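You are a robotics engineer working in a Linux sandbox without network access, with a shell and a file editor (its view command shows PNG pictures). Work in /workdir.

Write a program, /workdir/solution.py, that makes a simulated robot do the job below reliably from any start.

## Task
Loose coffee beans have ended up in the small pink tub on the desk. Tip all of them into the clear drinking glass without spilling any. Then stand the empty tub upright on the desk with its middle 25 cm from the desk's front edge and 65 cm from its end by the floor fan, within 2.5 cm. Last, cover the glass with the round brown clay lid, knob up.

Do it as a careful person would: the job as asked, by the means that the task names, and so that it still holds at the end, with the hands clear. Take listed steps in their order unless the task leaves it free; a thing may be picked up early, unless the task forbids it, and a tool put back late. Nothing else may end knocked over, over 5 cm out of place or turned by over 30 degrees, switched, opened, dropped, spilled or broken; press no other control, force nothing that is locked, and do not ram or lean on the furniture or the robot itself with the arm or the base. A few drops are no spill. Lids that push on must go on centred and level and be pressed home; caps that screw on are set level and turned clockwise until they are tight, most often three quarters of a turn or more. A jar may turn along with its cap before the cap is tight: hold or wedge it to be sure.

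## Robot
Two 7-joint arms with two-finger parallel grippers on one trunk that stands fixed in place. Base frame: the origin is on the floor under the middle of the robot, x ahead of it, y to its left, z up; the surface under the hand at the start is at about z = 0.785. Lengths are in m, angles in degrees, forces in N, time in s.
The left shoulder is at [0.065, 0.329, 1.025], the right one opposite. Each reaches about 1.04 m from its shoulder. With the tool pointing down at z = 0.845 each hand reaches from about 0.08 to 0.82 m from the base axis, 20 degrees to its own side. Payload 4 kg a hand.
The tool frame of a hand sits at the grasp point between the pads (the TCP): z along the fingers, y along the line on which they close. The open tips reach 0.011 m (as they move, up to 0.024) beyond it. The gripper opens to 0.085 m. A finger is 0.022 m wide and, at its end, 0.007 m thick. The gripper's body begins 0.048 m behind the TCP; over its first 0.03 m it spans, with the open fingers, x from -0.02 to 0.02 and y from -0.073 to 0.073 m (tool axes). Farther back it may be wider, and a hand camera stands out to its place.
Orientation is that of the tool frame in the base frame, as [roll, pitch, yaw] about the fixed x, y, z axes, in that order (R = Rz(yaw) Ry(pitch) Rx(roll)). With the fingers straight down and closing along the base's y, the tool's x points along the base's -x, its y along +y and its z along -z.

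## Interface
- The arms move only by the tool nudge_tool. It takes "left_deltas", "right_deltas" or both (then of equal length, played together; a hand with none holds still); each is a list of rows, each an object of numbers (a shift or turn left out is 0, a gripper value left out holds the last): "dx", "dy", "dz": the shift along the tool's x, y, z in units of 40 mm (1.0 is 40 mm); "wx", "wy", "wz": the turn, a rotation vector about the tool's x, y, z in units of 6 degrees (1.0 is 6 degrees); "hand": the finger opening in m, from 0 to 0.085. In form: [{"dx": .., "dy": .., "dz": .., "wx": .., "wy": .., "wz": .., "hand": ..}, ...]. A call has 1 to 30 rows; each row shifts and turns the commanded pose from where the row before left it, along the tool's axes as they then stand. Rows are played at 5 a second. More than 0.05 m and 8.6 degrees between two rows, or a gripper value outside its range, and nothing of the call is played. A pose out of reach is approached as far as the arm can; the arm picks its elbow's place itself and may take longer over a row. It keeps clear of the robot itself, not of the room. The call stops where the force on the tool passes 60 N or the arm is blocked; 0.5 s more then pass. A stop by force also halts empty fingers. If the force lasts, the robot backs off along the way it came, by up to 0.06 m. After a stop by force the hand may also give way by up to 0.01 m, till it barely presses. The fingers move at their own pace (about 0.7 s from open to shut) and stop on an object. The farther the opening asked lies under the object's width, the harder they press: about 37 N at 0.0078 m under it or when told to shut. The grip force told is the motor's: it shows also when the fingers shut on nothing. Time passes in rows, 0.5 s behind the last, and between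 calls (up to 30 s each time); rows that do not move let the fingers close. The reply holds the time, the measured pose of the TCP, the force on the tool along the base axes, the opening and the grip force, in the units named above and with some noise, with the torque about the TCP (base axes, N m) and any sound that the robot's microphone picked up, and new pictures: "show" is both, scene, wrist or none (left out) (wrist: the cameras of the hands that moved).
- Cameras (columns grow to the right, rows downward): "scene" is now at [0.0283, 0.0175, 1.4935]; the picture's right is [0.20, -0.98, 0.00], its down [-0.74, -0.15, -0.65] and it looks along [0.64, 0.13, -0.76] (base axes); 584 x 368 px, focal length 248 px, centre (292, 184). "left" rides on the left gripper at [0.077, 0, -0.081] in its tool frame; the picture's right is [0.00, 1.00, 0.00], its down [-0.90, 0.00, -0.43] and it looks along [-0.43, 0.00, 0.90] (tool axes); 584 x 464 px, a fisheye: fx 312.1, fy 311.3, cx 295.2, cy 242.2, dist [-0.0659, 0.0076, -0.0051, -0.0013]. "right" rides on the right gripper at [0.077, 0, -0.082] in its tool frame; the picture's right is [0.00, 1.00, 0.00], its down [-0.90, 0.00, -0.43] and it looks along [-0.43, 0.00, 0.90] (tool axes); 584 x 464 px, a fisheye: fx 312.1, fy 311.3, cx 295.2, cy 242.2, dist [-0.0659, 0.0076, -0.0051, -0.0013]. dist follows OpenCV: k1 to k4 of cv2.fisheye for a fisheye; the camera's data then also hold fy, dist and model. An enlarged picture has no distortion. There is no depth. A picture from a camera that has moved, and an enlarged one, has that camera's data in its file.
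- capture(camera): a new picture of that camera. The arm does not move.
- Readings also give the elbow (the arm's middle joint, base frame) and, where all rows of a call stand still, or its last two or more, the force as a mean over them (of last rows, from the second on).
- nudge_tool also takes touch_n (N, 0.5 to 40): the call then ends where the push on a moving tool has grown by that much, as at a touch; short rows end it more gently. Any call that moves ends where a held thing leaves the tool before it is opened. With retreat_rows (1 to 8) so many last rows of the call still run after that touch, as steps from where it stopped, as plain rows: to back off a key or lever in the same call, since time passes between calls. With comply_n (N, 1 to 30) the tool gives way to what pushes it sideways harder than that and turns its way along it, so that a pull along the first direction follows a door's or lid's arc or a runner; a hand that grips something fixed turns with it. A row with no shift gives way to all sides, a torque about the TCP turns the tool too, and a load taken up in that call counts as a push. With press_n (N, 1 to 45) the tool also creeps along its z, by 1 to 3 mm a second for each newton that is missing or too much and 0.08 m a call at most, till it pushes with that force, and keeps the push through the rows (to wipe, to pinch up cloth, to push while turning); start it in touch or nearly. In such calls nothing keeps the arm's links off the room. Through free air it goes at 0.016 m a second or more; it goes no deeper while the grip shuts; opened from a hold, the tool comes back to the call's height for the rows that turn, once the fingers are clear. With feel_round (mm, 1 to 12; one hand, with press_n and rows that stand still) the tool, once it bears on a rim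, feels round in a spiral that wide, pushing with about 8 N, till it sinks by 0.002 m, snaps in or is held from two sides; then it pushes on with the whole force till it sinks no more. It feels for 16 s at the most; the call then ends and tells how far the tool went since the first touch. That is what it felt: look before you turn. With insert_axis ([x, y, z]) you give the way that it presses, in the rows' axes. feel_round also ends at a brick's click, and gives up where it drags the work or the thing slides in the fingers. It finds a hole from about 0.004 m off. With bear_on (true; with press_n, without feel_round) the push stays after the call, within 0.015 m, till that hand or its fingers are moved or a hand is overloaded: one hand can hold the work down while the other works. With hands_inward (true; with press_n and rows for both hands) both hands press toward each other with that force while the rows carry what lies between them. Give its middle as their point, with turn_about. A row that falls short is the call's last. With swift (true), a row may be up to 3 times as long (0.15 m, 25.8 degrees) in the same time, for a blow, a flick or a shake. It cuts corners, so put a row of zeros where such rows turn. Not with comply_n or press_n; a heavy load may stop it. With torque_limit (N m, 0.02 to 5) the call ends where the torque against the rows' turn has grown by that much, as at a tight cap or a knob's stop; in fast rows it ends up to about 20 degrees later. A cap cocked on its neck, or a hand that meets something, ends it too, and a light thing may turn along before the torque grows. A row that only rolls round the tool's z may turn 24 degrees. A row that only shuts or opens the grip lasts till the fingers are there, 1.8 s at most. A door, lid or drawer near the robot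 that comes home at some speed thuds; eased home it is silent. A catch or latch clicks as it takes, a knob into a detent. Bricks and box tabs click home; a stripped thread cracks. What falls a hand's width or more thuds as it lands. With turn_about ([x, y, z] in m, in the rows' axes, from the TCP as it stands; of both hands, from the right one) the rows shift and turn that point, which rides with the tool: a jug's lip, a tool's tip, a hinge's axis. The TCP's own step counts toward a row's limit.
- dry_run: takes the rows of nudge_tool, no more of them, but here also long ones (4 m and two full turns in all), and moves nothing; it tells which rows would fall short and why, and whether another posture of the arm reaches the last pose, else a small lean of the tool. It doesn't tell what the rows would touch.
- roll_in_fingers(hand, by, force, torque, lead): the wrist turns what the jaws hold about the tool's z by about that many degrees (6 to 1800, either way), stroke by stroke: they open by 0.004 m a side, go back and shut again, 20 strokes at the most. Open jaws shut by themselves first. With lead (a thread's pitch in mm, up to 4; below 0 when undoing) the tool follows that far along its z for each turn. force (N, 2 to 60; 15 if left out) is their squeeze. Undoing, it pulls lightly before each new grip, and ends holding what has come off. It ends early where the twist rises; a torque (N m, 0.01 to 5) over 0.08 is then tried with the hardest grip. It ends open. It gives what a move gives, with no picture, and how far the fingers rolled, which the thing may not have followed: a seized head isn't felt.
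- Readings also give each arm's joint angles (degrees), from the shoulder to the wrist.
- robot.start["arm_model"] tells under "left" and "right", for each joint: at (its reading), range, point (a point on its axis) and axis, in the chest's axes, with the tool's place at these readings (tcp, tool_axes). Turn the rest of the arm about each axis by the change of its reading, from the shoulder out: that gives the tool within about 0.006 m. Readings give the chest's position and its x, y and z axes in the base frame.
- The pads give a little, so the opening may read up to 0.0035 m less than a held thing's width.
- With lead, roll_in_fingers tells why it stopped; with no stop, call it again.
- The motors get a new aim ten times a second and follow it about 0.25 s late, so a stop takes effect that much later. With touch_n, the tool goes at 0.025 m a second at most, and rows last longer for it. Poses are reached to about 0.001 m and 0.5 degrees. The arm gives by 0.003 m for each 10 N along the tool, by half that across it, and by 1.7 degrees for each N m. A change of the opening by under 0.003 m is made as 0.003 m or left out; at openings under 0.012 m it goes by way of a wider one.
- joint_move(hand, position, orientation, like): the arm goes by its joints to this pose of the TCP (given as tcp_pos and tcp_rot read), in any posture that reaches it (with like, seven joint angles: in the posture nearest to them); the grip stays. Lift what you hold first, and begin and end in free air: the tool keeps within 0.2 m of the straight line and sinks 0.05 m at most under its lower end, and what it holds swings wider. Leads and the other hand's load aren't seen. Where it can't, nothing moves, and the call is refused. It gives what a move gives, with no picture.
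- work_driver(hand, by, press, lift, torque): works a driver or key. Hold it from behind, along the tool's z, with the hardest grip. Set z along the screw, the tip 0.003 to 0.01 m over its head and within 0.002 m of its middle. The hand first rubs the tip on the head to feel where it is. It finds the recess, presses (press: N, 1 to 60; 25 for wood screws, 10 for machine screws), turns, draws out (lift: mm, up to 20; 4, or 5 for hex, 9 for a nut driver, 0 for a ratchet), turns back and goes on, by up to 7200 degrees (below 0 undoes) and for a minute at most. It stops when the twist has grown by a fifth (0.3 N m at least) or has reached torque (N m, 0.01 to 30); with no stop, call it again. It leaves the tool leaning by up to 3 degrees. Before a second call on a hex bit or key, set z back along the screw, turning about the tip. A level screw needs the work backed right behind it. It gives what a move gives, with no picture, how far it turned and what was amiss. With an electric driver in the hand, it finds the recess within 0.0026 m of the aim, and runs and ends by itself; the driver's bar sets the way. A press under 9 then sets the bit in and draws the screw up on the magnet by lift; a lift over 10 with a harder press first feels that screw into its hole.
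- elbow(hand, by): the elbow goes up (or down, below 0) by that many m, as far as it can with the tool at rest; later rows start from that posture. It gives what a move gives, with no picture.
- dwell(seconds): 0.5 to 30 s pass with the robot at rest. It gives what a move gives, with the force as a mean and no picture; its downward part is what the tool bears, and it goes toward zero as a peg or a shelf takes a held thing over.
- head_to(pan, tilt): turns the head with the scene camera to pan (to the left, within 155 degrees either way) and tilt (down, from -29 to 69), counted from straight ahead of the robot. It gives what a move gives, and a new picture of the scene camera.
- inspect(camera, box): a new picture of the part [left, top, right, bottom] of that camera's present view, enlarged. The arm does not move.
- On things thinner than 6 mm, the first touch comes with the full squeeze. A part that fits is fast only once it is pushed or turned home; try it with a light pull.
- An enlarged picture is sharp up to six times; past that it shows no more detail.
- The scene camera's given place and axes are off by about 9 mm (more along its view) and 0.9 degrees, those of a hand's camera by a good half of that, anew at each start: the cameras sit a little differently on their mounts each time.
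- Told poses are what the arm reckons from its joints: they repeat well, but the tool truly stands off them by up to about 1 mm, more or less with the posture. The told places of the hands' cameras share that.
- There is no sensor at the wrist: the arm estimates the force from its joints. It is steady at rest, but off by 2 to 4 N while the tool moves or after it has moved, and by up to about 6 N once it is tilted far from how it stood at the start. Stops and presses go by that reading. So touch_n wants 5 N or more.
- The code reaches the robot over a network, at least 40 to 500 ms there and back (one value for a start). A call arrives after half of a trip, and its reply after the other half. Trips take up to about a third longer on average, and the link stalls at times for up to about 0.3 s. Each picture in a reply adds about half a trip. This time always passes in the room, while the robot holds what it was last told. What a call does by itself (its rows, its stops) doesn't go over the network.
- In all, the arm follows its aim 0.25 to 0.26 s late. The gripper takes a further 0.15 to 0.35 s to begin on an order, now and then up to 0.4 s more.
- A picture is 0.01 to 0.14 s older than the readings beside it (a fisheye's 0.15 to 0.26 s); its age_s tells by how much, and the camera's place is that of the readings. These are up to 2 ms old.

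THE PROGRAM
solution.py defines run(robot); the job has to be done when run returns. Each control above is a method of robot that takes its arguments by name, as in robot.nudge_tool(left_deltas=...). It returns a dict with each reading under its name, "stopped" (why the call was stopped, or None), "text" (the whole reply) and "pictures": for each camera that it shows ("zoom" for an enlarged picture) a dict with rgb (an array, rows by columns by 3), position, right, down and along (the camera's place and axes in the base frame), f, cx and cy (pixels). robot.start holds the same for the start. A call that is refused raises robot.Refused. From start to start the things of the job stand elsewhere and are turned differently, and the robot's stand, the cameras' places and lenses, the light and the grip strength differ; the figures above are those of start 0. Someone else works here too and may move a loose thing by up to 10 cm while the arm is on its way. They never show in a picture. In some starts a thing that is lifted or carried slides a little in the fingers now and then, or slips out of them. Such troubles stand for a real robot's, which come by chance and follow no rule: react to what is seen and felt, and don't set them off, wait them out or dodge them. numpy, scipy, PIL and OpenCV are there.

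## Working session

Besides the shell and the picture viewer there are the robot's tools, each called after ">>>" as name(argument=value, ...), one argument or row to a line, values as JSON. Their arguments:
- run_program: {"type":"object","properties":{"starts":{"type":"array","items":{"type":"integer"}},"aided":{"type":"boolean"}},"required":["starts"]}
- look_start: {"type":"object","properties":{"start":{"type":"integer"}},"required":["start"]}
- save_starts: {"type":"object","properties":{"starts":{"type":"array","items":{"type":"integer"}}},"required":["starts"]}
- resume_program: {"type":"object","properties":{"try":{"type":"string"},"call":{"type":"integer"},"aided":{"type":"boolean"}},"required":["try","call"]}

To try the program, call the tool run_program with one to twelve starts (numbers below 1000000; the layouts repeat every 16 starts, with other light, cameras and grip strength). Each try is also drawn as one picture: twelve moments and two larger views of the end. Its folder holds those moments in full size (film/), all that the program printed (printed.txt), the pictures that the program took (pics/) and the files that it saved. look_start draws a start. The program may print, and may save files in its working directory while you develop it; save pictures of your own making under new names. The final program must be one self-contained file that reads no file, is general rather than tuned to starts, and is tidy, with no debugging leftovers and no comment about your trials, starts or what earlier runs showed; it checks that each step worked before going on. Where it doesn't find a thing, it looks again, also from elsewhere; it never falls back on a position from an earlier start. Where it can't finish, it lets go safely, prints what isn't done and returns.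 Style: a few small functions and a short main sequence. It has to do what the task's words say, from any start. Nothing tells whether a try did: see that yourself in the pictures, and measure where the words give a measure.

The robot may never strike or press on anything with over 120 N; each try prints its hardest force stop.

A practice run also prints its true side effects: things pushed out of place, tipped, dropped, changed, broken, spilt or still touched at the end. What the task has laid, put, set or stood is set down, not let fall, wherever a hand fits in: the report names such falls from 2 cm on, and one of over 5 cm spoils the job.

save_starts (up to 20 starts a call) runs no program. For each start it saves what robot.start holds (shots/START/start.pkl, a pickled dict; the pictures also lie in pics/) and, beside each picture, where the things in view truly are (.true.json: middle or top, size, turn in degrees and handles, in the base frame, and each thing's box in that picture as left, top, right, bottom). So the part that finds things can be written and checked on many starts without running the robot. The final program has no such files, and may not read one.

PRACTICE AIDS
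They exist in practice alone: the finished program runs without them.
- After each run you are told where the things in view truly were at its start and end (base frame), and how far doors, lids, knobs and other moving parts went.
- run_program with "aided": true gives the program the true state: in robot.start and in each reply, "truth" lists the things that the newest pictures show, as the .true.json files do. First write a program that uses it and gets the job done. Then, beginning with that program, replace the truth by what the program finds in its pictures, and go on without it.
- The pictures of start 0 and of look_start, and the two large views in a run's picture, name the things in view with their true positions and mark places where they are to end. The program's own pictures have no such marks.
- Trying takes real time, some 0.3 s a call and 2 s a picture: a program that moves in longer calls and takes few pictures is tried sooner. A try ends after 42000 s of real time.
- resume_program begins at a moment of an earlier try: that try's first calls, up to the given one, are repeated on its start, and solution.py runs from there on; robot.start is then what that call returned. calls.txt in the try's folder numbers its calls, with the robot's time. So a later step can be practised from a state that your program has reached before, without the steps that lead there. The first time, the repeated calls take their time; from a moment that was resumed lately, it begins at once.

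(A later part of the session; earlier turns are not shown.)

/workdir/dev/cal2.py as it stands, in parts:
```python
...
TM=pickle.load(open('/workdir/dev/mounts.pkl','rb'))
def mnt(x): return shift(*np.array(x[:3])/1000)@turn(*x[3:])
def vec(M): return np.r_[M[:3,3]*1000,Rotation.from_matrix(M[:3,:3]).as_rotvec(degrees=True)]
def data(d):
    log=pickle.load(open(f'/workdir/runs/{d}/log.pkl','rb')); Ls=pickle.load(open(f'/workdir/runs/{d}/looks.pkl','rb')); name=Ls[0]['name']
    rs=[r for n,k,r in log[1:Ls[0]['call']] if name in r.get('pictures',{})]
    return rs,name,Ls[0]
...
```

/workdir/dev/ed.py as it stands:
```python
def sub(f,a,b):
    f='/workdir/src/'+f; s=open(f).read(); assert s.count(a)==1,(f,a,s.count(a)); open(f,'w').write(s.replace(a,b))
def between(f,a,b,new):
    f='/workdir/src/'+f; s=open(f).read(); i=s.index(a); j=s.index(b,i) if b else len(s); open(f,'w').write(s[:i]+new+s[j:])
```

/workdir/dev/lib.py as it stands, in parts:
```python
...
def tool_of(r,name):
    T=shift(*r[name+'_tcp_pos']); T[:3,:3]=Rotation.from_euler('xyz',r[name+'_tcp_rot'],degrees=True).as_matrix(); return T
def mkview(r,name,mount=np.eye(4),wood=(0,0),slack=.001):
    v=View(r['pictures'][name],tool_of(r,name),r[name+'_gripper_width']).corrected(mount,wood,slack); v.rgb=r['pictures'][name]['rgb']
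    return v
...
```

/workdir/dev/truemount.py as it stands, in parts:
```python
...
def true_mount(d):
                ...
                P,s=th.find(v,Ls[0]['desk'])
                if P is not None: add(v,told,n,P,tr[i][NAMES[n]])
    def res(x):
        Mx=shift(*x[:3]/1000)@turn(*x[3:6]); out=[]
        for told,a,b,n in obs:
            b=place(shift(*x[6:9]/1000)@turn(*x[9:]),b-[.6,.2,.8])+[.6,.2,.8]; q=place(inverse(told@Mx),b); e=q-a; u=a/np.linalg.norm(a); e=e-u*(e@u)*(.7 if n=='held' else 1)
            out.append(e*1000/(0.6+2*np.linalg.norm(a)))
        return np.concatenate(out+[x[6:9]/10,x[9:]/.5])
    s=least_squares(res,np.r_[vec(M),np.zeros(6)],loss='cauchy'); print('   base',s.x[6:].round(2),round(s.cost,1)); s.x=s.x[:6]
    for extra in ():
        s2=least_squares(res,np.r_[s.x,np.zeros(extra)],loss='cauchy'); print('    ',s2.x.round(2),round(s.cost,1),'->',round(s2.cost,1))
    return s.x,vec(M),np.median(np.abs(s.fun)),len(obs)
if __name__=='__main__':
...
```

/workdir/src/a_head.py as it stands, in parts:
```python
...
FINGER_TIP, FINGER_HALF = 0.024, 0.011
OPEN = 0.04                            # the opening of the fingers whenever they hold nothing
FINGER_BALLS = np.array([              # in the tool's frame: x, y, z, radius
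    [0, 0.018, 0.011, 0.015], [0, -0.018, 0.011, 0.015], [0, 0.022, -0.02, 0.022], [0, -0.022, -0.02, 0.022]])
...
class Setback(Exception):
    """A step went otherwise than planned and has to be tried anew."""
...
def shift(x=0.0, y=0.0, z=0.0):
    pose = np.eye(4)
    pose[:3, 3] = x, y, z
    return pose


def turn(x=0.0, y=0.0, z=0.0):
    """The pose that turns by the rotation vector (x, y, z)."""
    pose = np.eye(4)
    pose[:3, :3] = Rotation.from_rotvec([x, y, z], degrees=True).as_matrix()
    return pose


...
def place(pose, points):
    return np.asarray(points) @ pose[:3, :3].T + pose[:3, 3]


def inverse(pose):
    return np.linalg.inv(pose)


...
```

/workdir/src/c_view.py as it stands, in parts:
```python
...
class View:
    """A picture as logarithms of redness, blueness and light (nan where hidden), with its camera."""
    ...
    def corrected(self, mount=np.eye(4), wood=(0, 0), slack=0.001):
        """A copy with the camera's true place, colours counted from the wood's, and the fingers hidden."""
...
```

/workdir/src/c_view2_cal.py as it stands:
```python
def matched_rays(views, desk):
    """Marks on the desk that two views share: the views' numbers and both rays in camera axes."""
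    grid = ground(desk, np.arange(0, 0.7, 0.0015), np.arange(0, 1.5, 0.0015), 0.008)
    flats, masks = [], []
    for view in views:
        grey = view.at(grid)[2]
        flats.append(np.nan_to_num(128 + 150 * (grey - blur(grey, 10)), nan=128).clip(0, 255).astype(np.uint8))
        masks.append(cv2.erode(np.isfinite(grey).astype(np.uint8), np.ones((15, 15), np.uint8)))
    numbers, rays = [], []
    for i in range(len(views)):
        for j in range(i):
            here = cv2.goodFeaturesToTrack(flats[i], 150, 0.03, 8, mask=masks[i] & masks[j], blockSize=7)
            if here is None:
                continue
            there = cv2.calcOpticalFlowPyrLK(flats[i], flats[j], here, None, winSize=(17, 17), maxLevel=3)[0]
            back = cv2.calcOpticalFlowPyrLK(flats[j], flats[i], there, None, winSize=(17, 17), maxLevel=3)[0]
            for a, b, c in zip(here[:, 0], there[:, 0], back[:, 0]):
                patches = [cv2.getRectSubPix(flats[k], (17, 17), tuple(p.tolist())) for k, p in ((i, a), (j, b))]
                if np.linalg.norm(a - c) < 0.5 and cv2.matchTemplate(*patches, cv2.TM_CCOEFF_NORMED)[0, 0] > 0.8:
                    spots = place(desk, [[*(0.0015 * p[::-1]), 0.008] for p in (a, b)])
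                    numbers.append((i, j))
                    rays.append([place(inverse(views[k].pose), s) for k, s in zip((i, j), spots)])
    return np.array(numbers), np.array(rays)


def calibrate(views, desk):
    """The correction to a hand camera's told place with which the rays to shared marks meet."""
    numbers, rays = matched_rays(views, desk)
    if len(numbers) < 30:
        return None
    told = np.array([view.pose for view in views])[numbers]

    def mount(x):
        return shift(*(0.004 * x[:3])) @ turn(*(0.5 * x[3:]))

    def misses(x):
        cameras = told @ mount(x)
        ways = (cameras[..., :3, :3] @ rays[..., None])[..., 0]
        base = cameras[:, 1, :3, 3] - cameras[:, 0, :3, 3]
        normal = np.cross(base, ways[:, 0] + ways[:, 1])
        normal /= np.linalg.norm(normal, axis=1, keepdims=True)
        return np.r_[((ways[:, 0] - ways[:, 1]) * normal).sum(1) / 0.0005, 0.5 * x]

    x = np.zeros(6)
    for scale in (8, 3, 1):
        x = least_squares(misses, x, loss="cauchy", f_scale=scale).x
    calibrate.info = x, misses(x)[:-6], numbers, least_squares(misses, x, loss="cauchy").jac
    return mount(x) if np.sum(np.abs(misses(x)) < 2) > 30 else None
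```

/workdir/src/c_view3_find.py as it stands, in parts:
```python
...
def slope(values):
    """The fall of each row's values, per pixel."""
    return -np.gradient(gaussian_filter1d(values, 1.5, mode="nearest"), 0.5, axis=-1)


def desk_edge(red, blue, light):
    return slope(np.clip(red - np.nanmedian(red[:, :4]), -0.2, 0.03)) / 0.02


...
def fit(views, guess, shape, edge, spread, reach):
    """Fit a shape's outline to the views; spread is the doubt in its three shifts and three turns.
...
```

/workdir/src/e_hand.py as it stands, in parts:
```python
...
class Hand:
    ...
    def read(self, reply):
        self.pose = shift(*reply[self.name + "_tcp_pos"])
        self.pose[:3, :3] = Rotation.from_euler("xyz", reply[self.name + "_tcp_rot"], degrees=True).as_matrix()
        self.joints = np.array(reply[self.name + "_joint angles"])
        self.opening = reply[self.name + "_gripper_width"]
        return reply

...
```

View /workdir/pics/crop.png

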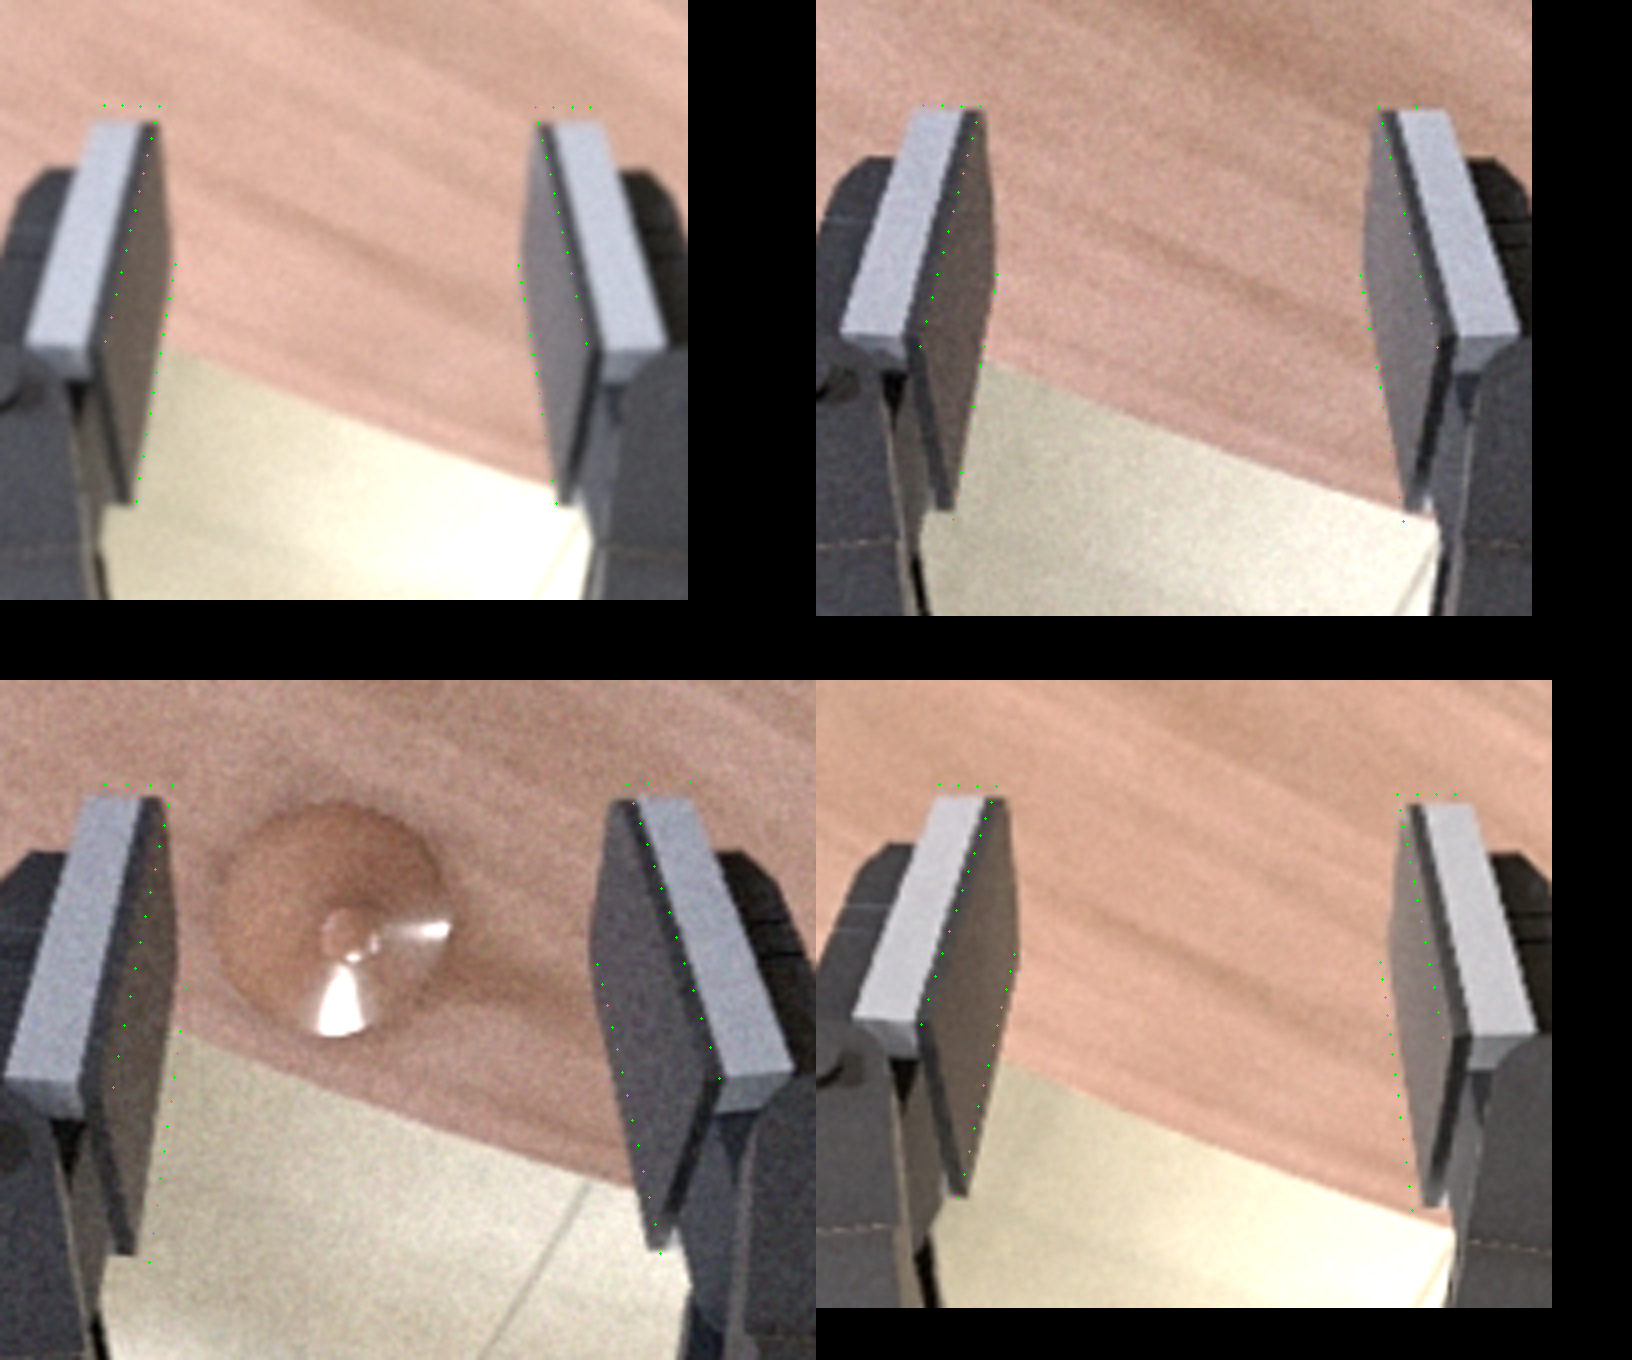

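```bash
cd /workdir; cat > dev/fing2.py <<'E'
exec(open('/workdir/dev/cal2.py').read().split("if __name__")[0])
TIP=0.0205
def finger_shape(eye):
    # frame: x = -tool z?  use turn(y=90): local z = tool x, local x = -tool z
    inner=OPEN/2; points,inward=[],[]
    for side in (1,-1):
        for a,b,way in (((0.012,inner,-FINGER_HALF),(-0.018,inner,-FINGER_HALF),(0,1,0)),
                        ((-TIP,inner+.001,FINGER_HALF),(-TIP,inner+.006,FINGER_HALF),(1,0,0)),
                        ((-0.012,inner+.007,FINGER_HALF),(-0.018,inner+.007,FINGER_HALF),(0,-1,0))):
            points.append(np.linspace(a,b,8)*(1,side,1)); inward.append(np.tile(way,(8,1))*(1,side,1))
    return np.concatenate(points),np.concatenate(inward)
def wood_edge(red,blue,light): return slope(np.clip(red,-0.2,0.03))/0.02
for d in ['016_start%d'%s for s in (32,35,36,37,38,40,41,42,43)]:
    rs,name,L=data(d); T=mnt(TM[d])
    masked=[mkview(r,name,slack=.006) for r in rs]; numbers,rays=matched_rays(masked,L['desk']); told=np.array([v.pose for v in masked])[numbers]
    raw=[View(r['pictures'][name],tool_of(r,name),r[name+'_gripper_width']) for r in rs]
    cam=inverse(raw[0].tool)@raw[0].pose
    for v in raw: v.colour-=np.float32([*L['wood'],0])
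    def fingers(M):
        for v in raw: v.pose=cam@M
        P,f,c=fit(raw,turn(y=90),finger_shape,wood_edge,[.01,.01,.01,0,0,0],.012)
        return P[:3,3],f
    o,f=fingers(T); 
    def misses(M):
        cameras=told@M; ways=(cameras[...,:3,:3]@rays[...,None])[...,0]; base=cameras[:,1,:3,3]-cameras[:,0,:3,3]
        normal=np.cross(base,ways[:,0]+ways[:,1]); normal/=np.linalg.norm(normal,axis=1,keepdims=True)
        return ((ways[:,0]-ways[:,1])*normal).sum(1)/0.0005
    M=np.eye(4)
    for scale in (8,3,1):
        off,_=fingers(M); M=inverse(cam)@shift(*-off)@cam@M
        x=least_squares(lambda x:misses(M@turn(*x)),np.zeros(3),loss='cauchy',f_scale=scale).x; M=M@turn(*x)
    print(d,'off at true',(cam[:3,:3].T@o*1000).round(1),round(f,2),'w',raw[0].opening,' new-true',(vec(M)-TM[d]).round(2),' old',(vec(L['mount'])-TM[d]).round(2),(np.abs(misses(M))<2).sum(),(np.abs(misses(L['mount']))<2).sum())
E
python3 dev/fing2.py
```

```text
016_start32 off at true [-0.1  1.4 -1.1] 0.86 w 0.0396  new-true [ 0.18 -1.64  1.19 -0.12 -0.03  0.03]  old [ 1.06  4.17 -1.48  0.51 -0.1  -0.04] 213 251
016_start35 off at true [ 0.2  0.4 -0.4] 0.86 w 0.0395  new-true [-0.17 -1.19  0.54 -0.03  0.01  0.15]  old [ 0.5   1.64 -0.66  0.29 -0.05  0.1 ] 199 202
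016_start36 off at true [ 0.2  0.1 -0.6] 0.86 w 0.04  new-true [-0.03 -0.16  0.66 -0.03 -0.04  0.1 ]  old [ 0.58  1.48  0.34  0.11 -0.09  0.08] 278 281
016_start37 off at true [0.7 0.4 0.5] 0.85 w 0.0396  new-true [-0.61 -0.36 -0.48  0.   -0.03  0.04]  old [-0.1   1.1   0.21  0.09 -0.07  0.02] 221 237
016_start38 off at true [-0.7  3.  -2.1] 0.85 w 0.0397  new-true [ 1.15 -3.98  2.38 -0.48 -0.19  0.03]  old [ 3.89 -1.14 -3.57  0.34 -0.37 -0.26] 179 221
016_start40 off at true [ 0.6  0.9 -1.1] 0.89 w 0.04  new-true [-0.63 -1.7   1.38 -0.38  0.01  0.06]  old [ 1.67  2.05 -0.84  0.17 -0.17 -0.11] 252 278
016_start41 off at true [ 0.8  0.7 -1.7] 0.9 w 0.0404  new-true [-0.73 -1.15  1.65 -0.22  0.    0.09]  old [ 0.75  2.39 -1.14  0.26 -0.1   0.01] 259 282
016_start42 off at true [ 0.8 -0.4 -1. ] 0.86 w 0.0405  new-true [-0.78  0.15  0.89 -0.09  0.02  0.01]  old [ 0.73  2.71 -1.26  0.28 -0.08 -0.09] 268 312
016_start43 off at true [-1.1  0.8 -0.9] 0.82 w 0.0403  new-true [ 1.42 -0.35  0.66  0.29 -0.21 -0.13]  old [ 0.96  4.32  5.08  0.11 -0.23  0.24] 147 211
```

```bash
cd /workdir; python3 - <<'E'
s=open('dev/truemount.py').read().split("if __name__")[0]
s=s.replace("    return s.x,vec(M)","    return obs,base\n    return s.x,vec(M)").replace("print('   base',s.x[6:].round(2),round(s.cost,1));","base=s.x[6:];")
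f=open('dev/fing2.py').read()
f=f[:f.index("    print(d,'off")]+"""    obs,base=true_mount('/workdir/runs/'+d); o=d
    for MM in (L['mount'],M):
        E={'near':[],'far':[],'held':[]}
        for told,a,b,n in obs:
            b=place(shift(*base[:3]/1000)@turn(*base[3:]),b-[.6,.2,.8])+[.6,.2,.8]
            C=told@MM; p=place(C,a)
            if n!='held': p=C[:3,3]+(p-C[:3,3])*(b[2]-C[2,3])/(p[2]-C[2,3])
            E['held' if n=='held' else 'near' if np.linalg.norm(a)<.3 else 'far'].append(np.linalg.norm(p-b)*1000)
        o+=' | '+' '.join(f'{k} {np.mean(v):.1f}/{np.max(v):.1f}' for k,v in E.items())
    print(o)
"""
exec(s); exec(f)
E
```

```text
016_start32 | near 2.6/3.8 far 33.1/453.8 held 3.4/4.1 | near 1.3/2.2 far 32.3/449.6 held 2.2/3.8
016_start35 | near 1.0/1.6 far 3.9/22.6 held 2.0/2.8 | near 1.0/1.6 far 3.8/24.1 held 2.1/3.7
016_start36 | near 1.5/2.5 far 31.7/459.4 held 1.9/2.7 | near 0.5/1.7 far 31.4/458.8 held 1.5/2.5
016_start37 | near 1.2/1.8 far 1.0/2.4 held 1.6/2.6 | near 0.8/1.4 far 1.2/2.8 held 1.5/2.7
016_start38 | near 5.5/11.2 far 7.6/16.5 held 4.9/5.4 | near 2.2/3.1 far 3.5/16.4 held 4.2/5.4
016_start40 | near 1.9/2.7 far 2.1/5.4 held 2.8/3.4 | near 1.4/3.2 far 3.3/12.4 held 2.2/5.3
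016_start41 | near 1.7/2.0 far 1.7/4.5 held 2.2/2.9 | near 1.4/2.8 far 2.3/10.1 held 2.5/3.6
016_start42 | near 2.0/2.7 far 1.9/2.8 held 2.5/3.1 | near 1.4/2.7 far 1.8/4.0 held 2.1/3.3
016_start43 | near 6.5/14.2 far 9.3/22.1 held 7.5/9.2 | near 1.9/4.9 far 3.7/5.6 held 2.3/4.2
```

```bash
cd /workdir; python3 dev/why.py 016_start34:14:tub 016_start39:14:tub 016_start39:20:tub 016_start41:14:tub 016_start43:21:glass
```

```text
016_start34:14:tub 0.61 [([33.0, -1.0], 0.61, 0.49, 0.84), ([7.0, -15.0], 0.61, 0.29, 0.68), ([17.0, -10.0], 0.61, 0.07, 0.79), ([14.0, -19.0], 0.61, 0.56, 0.76)]
  from last pose 1.0 0.8 [-0.  -0.3 -0.  -0.5  0.2  0.2  0.9  0.8  0.4  0.  -0.4  0.   0.  -0.4 -0.4  1.2 -0.  -0.   0.3 -0.  -0.  -0.  -0.   0.3 -0. ]
016_start39:14:tub 0.58 [([18.0, -2.0], 0.58, 0.57, 0.84), ([4.0, -11.0], 0.58, 0.29, 0.71), ([16.0, -17.0], 0.58, 0.23, 0.79), ([14.0, -19.0], 0.58, 0.54, 0.76)]
  from last pose 1.0 0.8 [ 0.   0.   0.   0.   0.   0.3  0.6  0.4 -0.  -0.  -0.  -0.  -0.  -0.  -0.4  0.8  0.   0.4  0.   0.   0.  -0.3  0.  -0.3 -0.3]
016_start39:20:tub 0.52 [([20.0, -1.0], 0.52, 0.68, 0.87), ([17.0, 5.0], 0.52, 0.17, 0.83), ([6.0, 10.0], 0.52, 0.32, 0.79), ([15.0, 16.0], 0.52, 0.58, 0.78)]
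  from last pose 0.96 0.83 [ 0.3 -0.  -0.  -0.3 -0.   0.3 -0.3 -1.  -0.3 -0.7 -0.3  0.  -0.3 -0.3 -0.4 -2.4 -0.  -0.4 -0.4 -0.4 -0.4 -0.  -0.4 -0.  -0. ]
016_start41:14:tub 0.57 [([17.0, -2.0], 0.57, 0.6, 0.85), ([5.0, -13.0], 0.57, 0.3, 0.7), ([16.0, -16.0], 0.57, 0.28, 0.8), ([14.0, -20.0], 0.57, 0.53, 0.78)]
  from last pose 1.0 0.82 [-0.  -0.  -0.  -0.  -0.   0.3  0.3 -0.   0.4  0.4 -0.  -0.4 -0.  -0.  -0.   0.8  0.   0.   0.   0.   0.   0.   0.   0.  -0.3]
016_start43:21:glass 0.65 [([-3.0, 9.0], 0.65, 0.75, 1.0)]
  from last pose 0.73 1.0 [1.2 0.6 0.2 0.1 0.3 0.4 0.2 0.5 1.5 2.  2.3 2.1 2.2 1.7 1.5 1.3]
```

View /workdir/pics/crop.png

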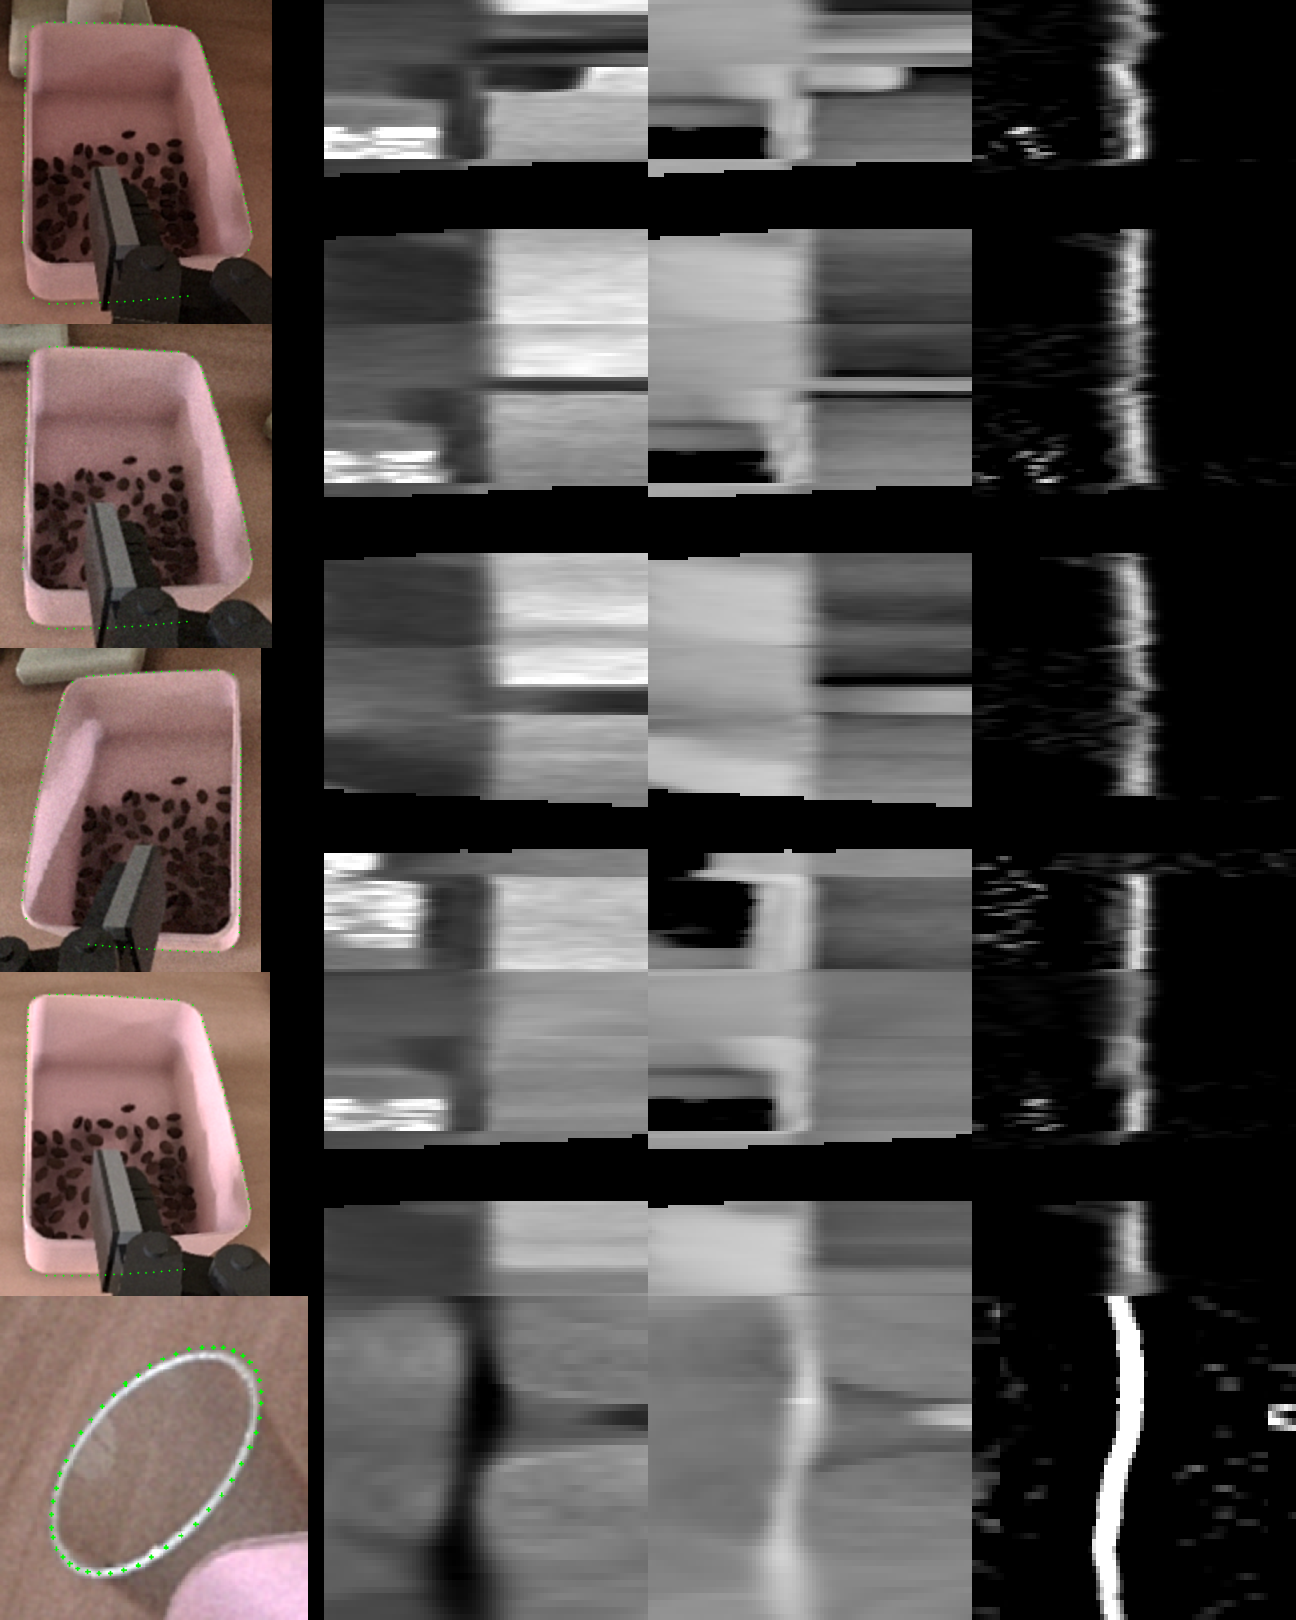

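```bash
cd /workdir; cp -r src /tmp/src_016; python3 - <<'E'
exec(open('dev/ed.py').read())
import os
os.rename('src/c_view2_cal.py','src/c_view4_cal.py')
between('c_view4_cal.py','def matched_rays','def matched_rays','# ---------------------------------------------------------------- calibrating the hand\'s camera\n\n')
between('c_view4_cal.py','def calibrate',None,'''def ray_misses(cameras, rays):
    """By what angle each pair of rays fails to meet."""
    ways = (cameras[..., :3, :3] @ rays[..., None])[..., 0]
    ways /= np.linalg.norm(ways, axis=2, keepdims=True)
    normal = np.cross(cameras[:, 1, :3, 3] - cameras[:, 0, :3, 3], ways[:, 0] + ways[:, 1])
    return np.degrees(((ways[:, 0] - ways[:, 1]) * normal).sum(1) / np.linalg.norm(normal, axis=1))


def finger_shape(eye):
    """Edges of the open fingers and the way into them, in the tool's frame turned a quarter about y."""
    edges = [((0.012, 0, -FINGER_HALF), (-0.018, 0, -FINGER_HALF), (0, 1, 0)),
             ((-OPEN_TIP, 0.001, FINGER_HALF), (-OPEN_TIP, 0.006, FINGER_HALF), (1, 0, 0)),
             ((-0.012, 0.007, FINGER_HALF), (-0.018, 0.007, FINGER_HALF), (0, -1, 0))]
    points = np.concatenate([np.linspace(a, b, 8) for a, b, _ in edges]) + (0, OPEN / 2, 0)
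    inward = np.repeat([way for _, _, way in edges], 8, 0)
    return np.r_[points, points * (1, -1, 1)], np.r_[inward, inward * (1, -1, 1)]


def calibrate(views, desk):
    """The correction to the camera's told place: its shift from the fingers, its turn from marks on the desk."""
    numbers, rays = matched_rays([view.corrected(slack=0.008) for view in views], desk)
    if len(numbers) < 30:
        raise Setback("the desk shows too few marks to calibrate the camera")
    told = np.array([view.pose for view in views])[numbers]
    camera = inverse(views[0].tool) @ views[0].pose
    riding, mount = [copy.copy(view) for view in views], np.eye(4)
    for doubt in (0.5, 0.2, 0.07):
        for view in riding:
            view.pose = camera @ mount
        fingers, fits, _ = fit(riding, turn(y=90), finger_shape, wood_edge, [0.01, 0.01, 0.01, 0, 0, 0], 0.012)
        mount = inverse(camera) @ shift(*-fingers[:3, 3]) @ camera @ mount
        mount = mount @ turn(*least_squares(lambda x: ray_misses(told @ mount @ turn(*x), rays),
                                            np.zeros(3), loss="cauchy", f_scale=doubt).x)
    if fits < 0.4:
        raise Setback("the fingers are not to be seen")
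    return mount


''')
sub('a_head.py','''OPEN = 0.04                            # the opening of the fingers whenever they hold nothing
''','''OPEN, OPEN_TIP = 0.04, 0.0195          # the opening of empty fingers, and how far their tips then reach
''')
sub('c_view3_find.py','def desk_edge','def wood_edge')
sub('g_main.py','desk_edge','wood_edge')
E
cat > dev/caleval.py <<'E'
exec(open('/workdir/dev/cal2.py').read().split("if __name__")[0])
s=open('/workdir/dev/truemount.py').read().split("if __name__")[0].split('\n',1)[1]
s=s.replace("    return s.x,vec(M)","    return obs,base\n    return s.x,vec(M)").replace("print('   base',s.x[6:].round(2),round(s.cost,1));","base=s.x[6:];")
exec(s)
new={}
for d in ['016_start%d'%s for s in (32,34,35,36,37,38,39,40,41,42,43)]:
    rs,name,L=data(d)
    raw=[View(r['pictures'][name],tool_of(r,name),r[name+'_gripper_width']) for r in rs]
    M=calibrate(raw,L['desk']); new[d]=M
    obs,base=true_mount('/workdir/runs/'+d); o=d+str((vec(M)-TM[d]).round(1))
    for MM in (L['mount'],M):
        E={'near':[],'far':[],'held':[]}
        for told,a,b,n in obs:
            b=place(shift(*base[:3]/1000)@turn(*base[3:]),b-[.6,.2,.8])+[.6,.2,.8]
            C=told@MM; p=place(C,a)
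            if n!='held': p=C[:3,3]+(p-C[:3,3])*(b[2]-C[2,3])/(p[2]-C[2,3])
            e=np.linalg.norm(p-b)*1000
            if e<100: E['held' if n=='held' else 'near' if np.linalg.norm(a)<.3 else 'far'].append(e)
        o+=' | '+' '.join(f'{k} {np.mean(v):.1f}/{np.max(v):.1f}' for k,v in E.items() if v)
    print(o)
pickle.dump(new,open('/workdir/dev/newmounts.pkl','wb'))
E
python3 dev/caleval.py
```

```text
016_start32[ 0.2 -1.   0.1 -0.  -0.   0. ] | near 2.6/3.8 far 3.0/9.5 held 3.4/4.1 | near 1.0/1.8 far 2.5/12.6 held 1.8/2.7
016_start34[-0.1 -0.1  1.4 -0.  -0.   0. ] | far 3.0/22.5 | far 3.0/23.5
016_start35[-0.2 -0.4 -0.5  0.1  0.   0.1] | near 1.0/1.6 far 3.9/22.6 held 2.0/2.8 | near 1.0/1.7 far 4.3/23.9 held 1.9/2.7
016_start36[ 0.   0.5 -0.3  0.1 -0.   0.1] | near 1.5/2.5 far 1.1/1.8 held 1.9/2.7 | near 0.6/1.3 far 0.8/2.6 held 1.0/1.7
016_start37[-0.6  0.2 -1.5  0.1 -0.   0.1] | near 1.2/1.8 far 1.0/2.4 held 1.6/2.6 | near 0.8/1.1 far 1.8/3.5 held 2.0/3.7
016_start38[ 1.1 -3.3  1.3 -0.4 -0.2 -0. ] | near 5.5/11.2 far 7.6/16.5 held 4.9/5.4 | near 2.2/2.9 far 2.5/11.7 held 3.4/4.5
016_start39[-0.9 -0.2 -2.1 -0.1  0.  -0. ] | far 1.0/1.7 | far 1.0/1.4
016_start40[-0.7 -1.1  0.1 -0.3  0.   0. ] | near 1.9/2.7 far 2.1/5.4 held 2.8/3.4 | near 1.3/3.9 far 2.0/8.9 held 1.5/4.2
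016_start41[-0.8 -0.5  0.6 -0.1  0.   0.1] | near 1.7/2.0 far 1.7/4.5 held 2.2/2.9 | near 0.9/1.9 far 1.4/7.3 held 1.6/2.6
016_start42[-0.8  0.7 -0.2  0.   0.  -0. ] | near 2.0/2.7 far 1.9/2.8 held 2.5/3.1 | near 1.2/2.0 far 1.2/1.7 held 1.6/2.5
016_start43[ 1.5  0.1 -0.5  0.3 -0.2  0. ] | near 6.5/14.2 far 9.3/22.1 held 7.5/9.2 | near 2.1/6.6 far 3.4/6.6 held 1.5/3.0
```

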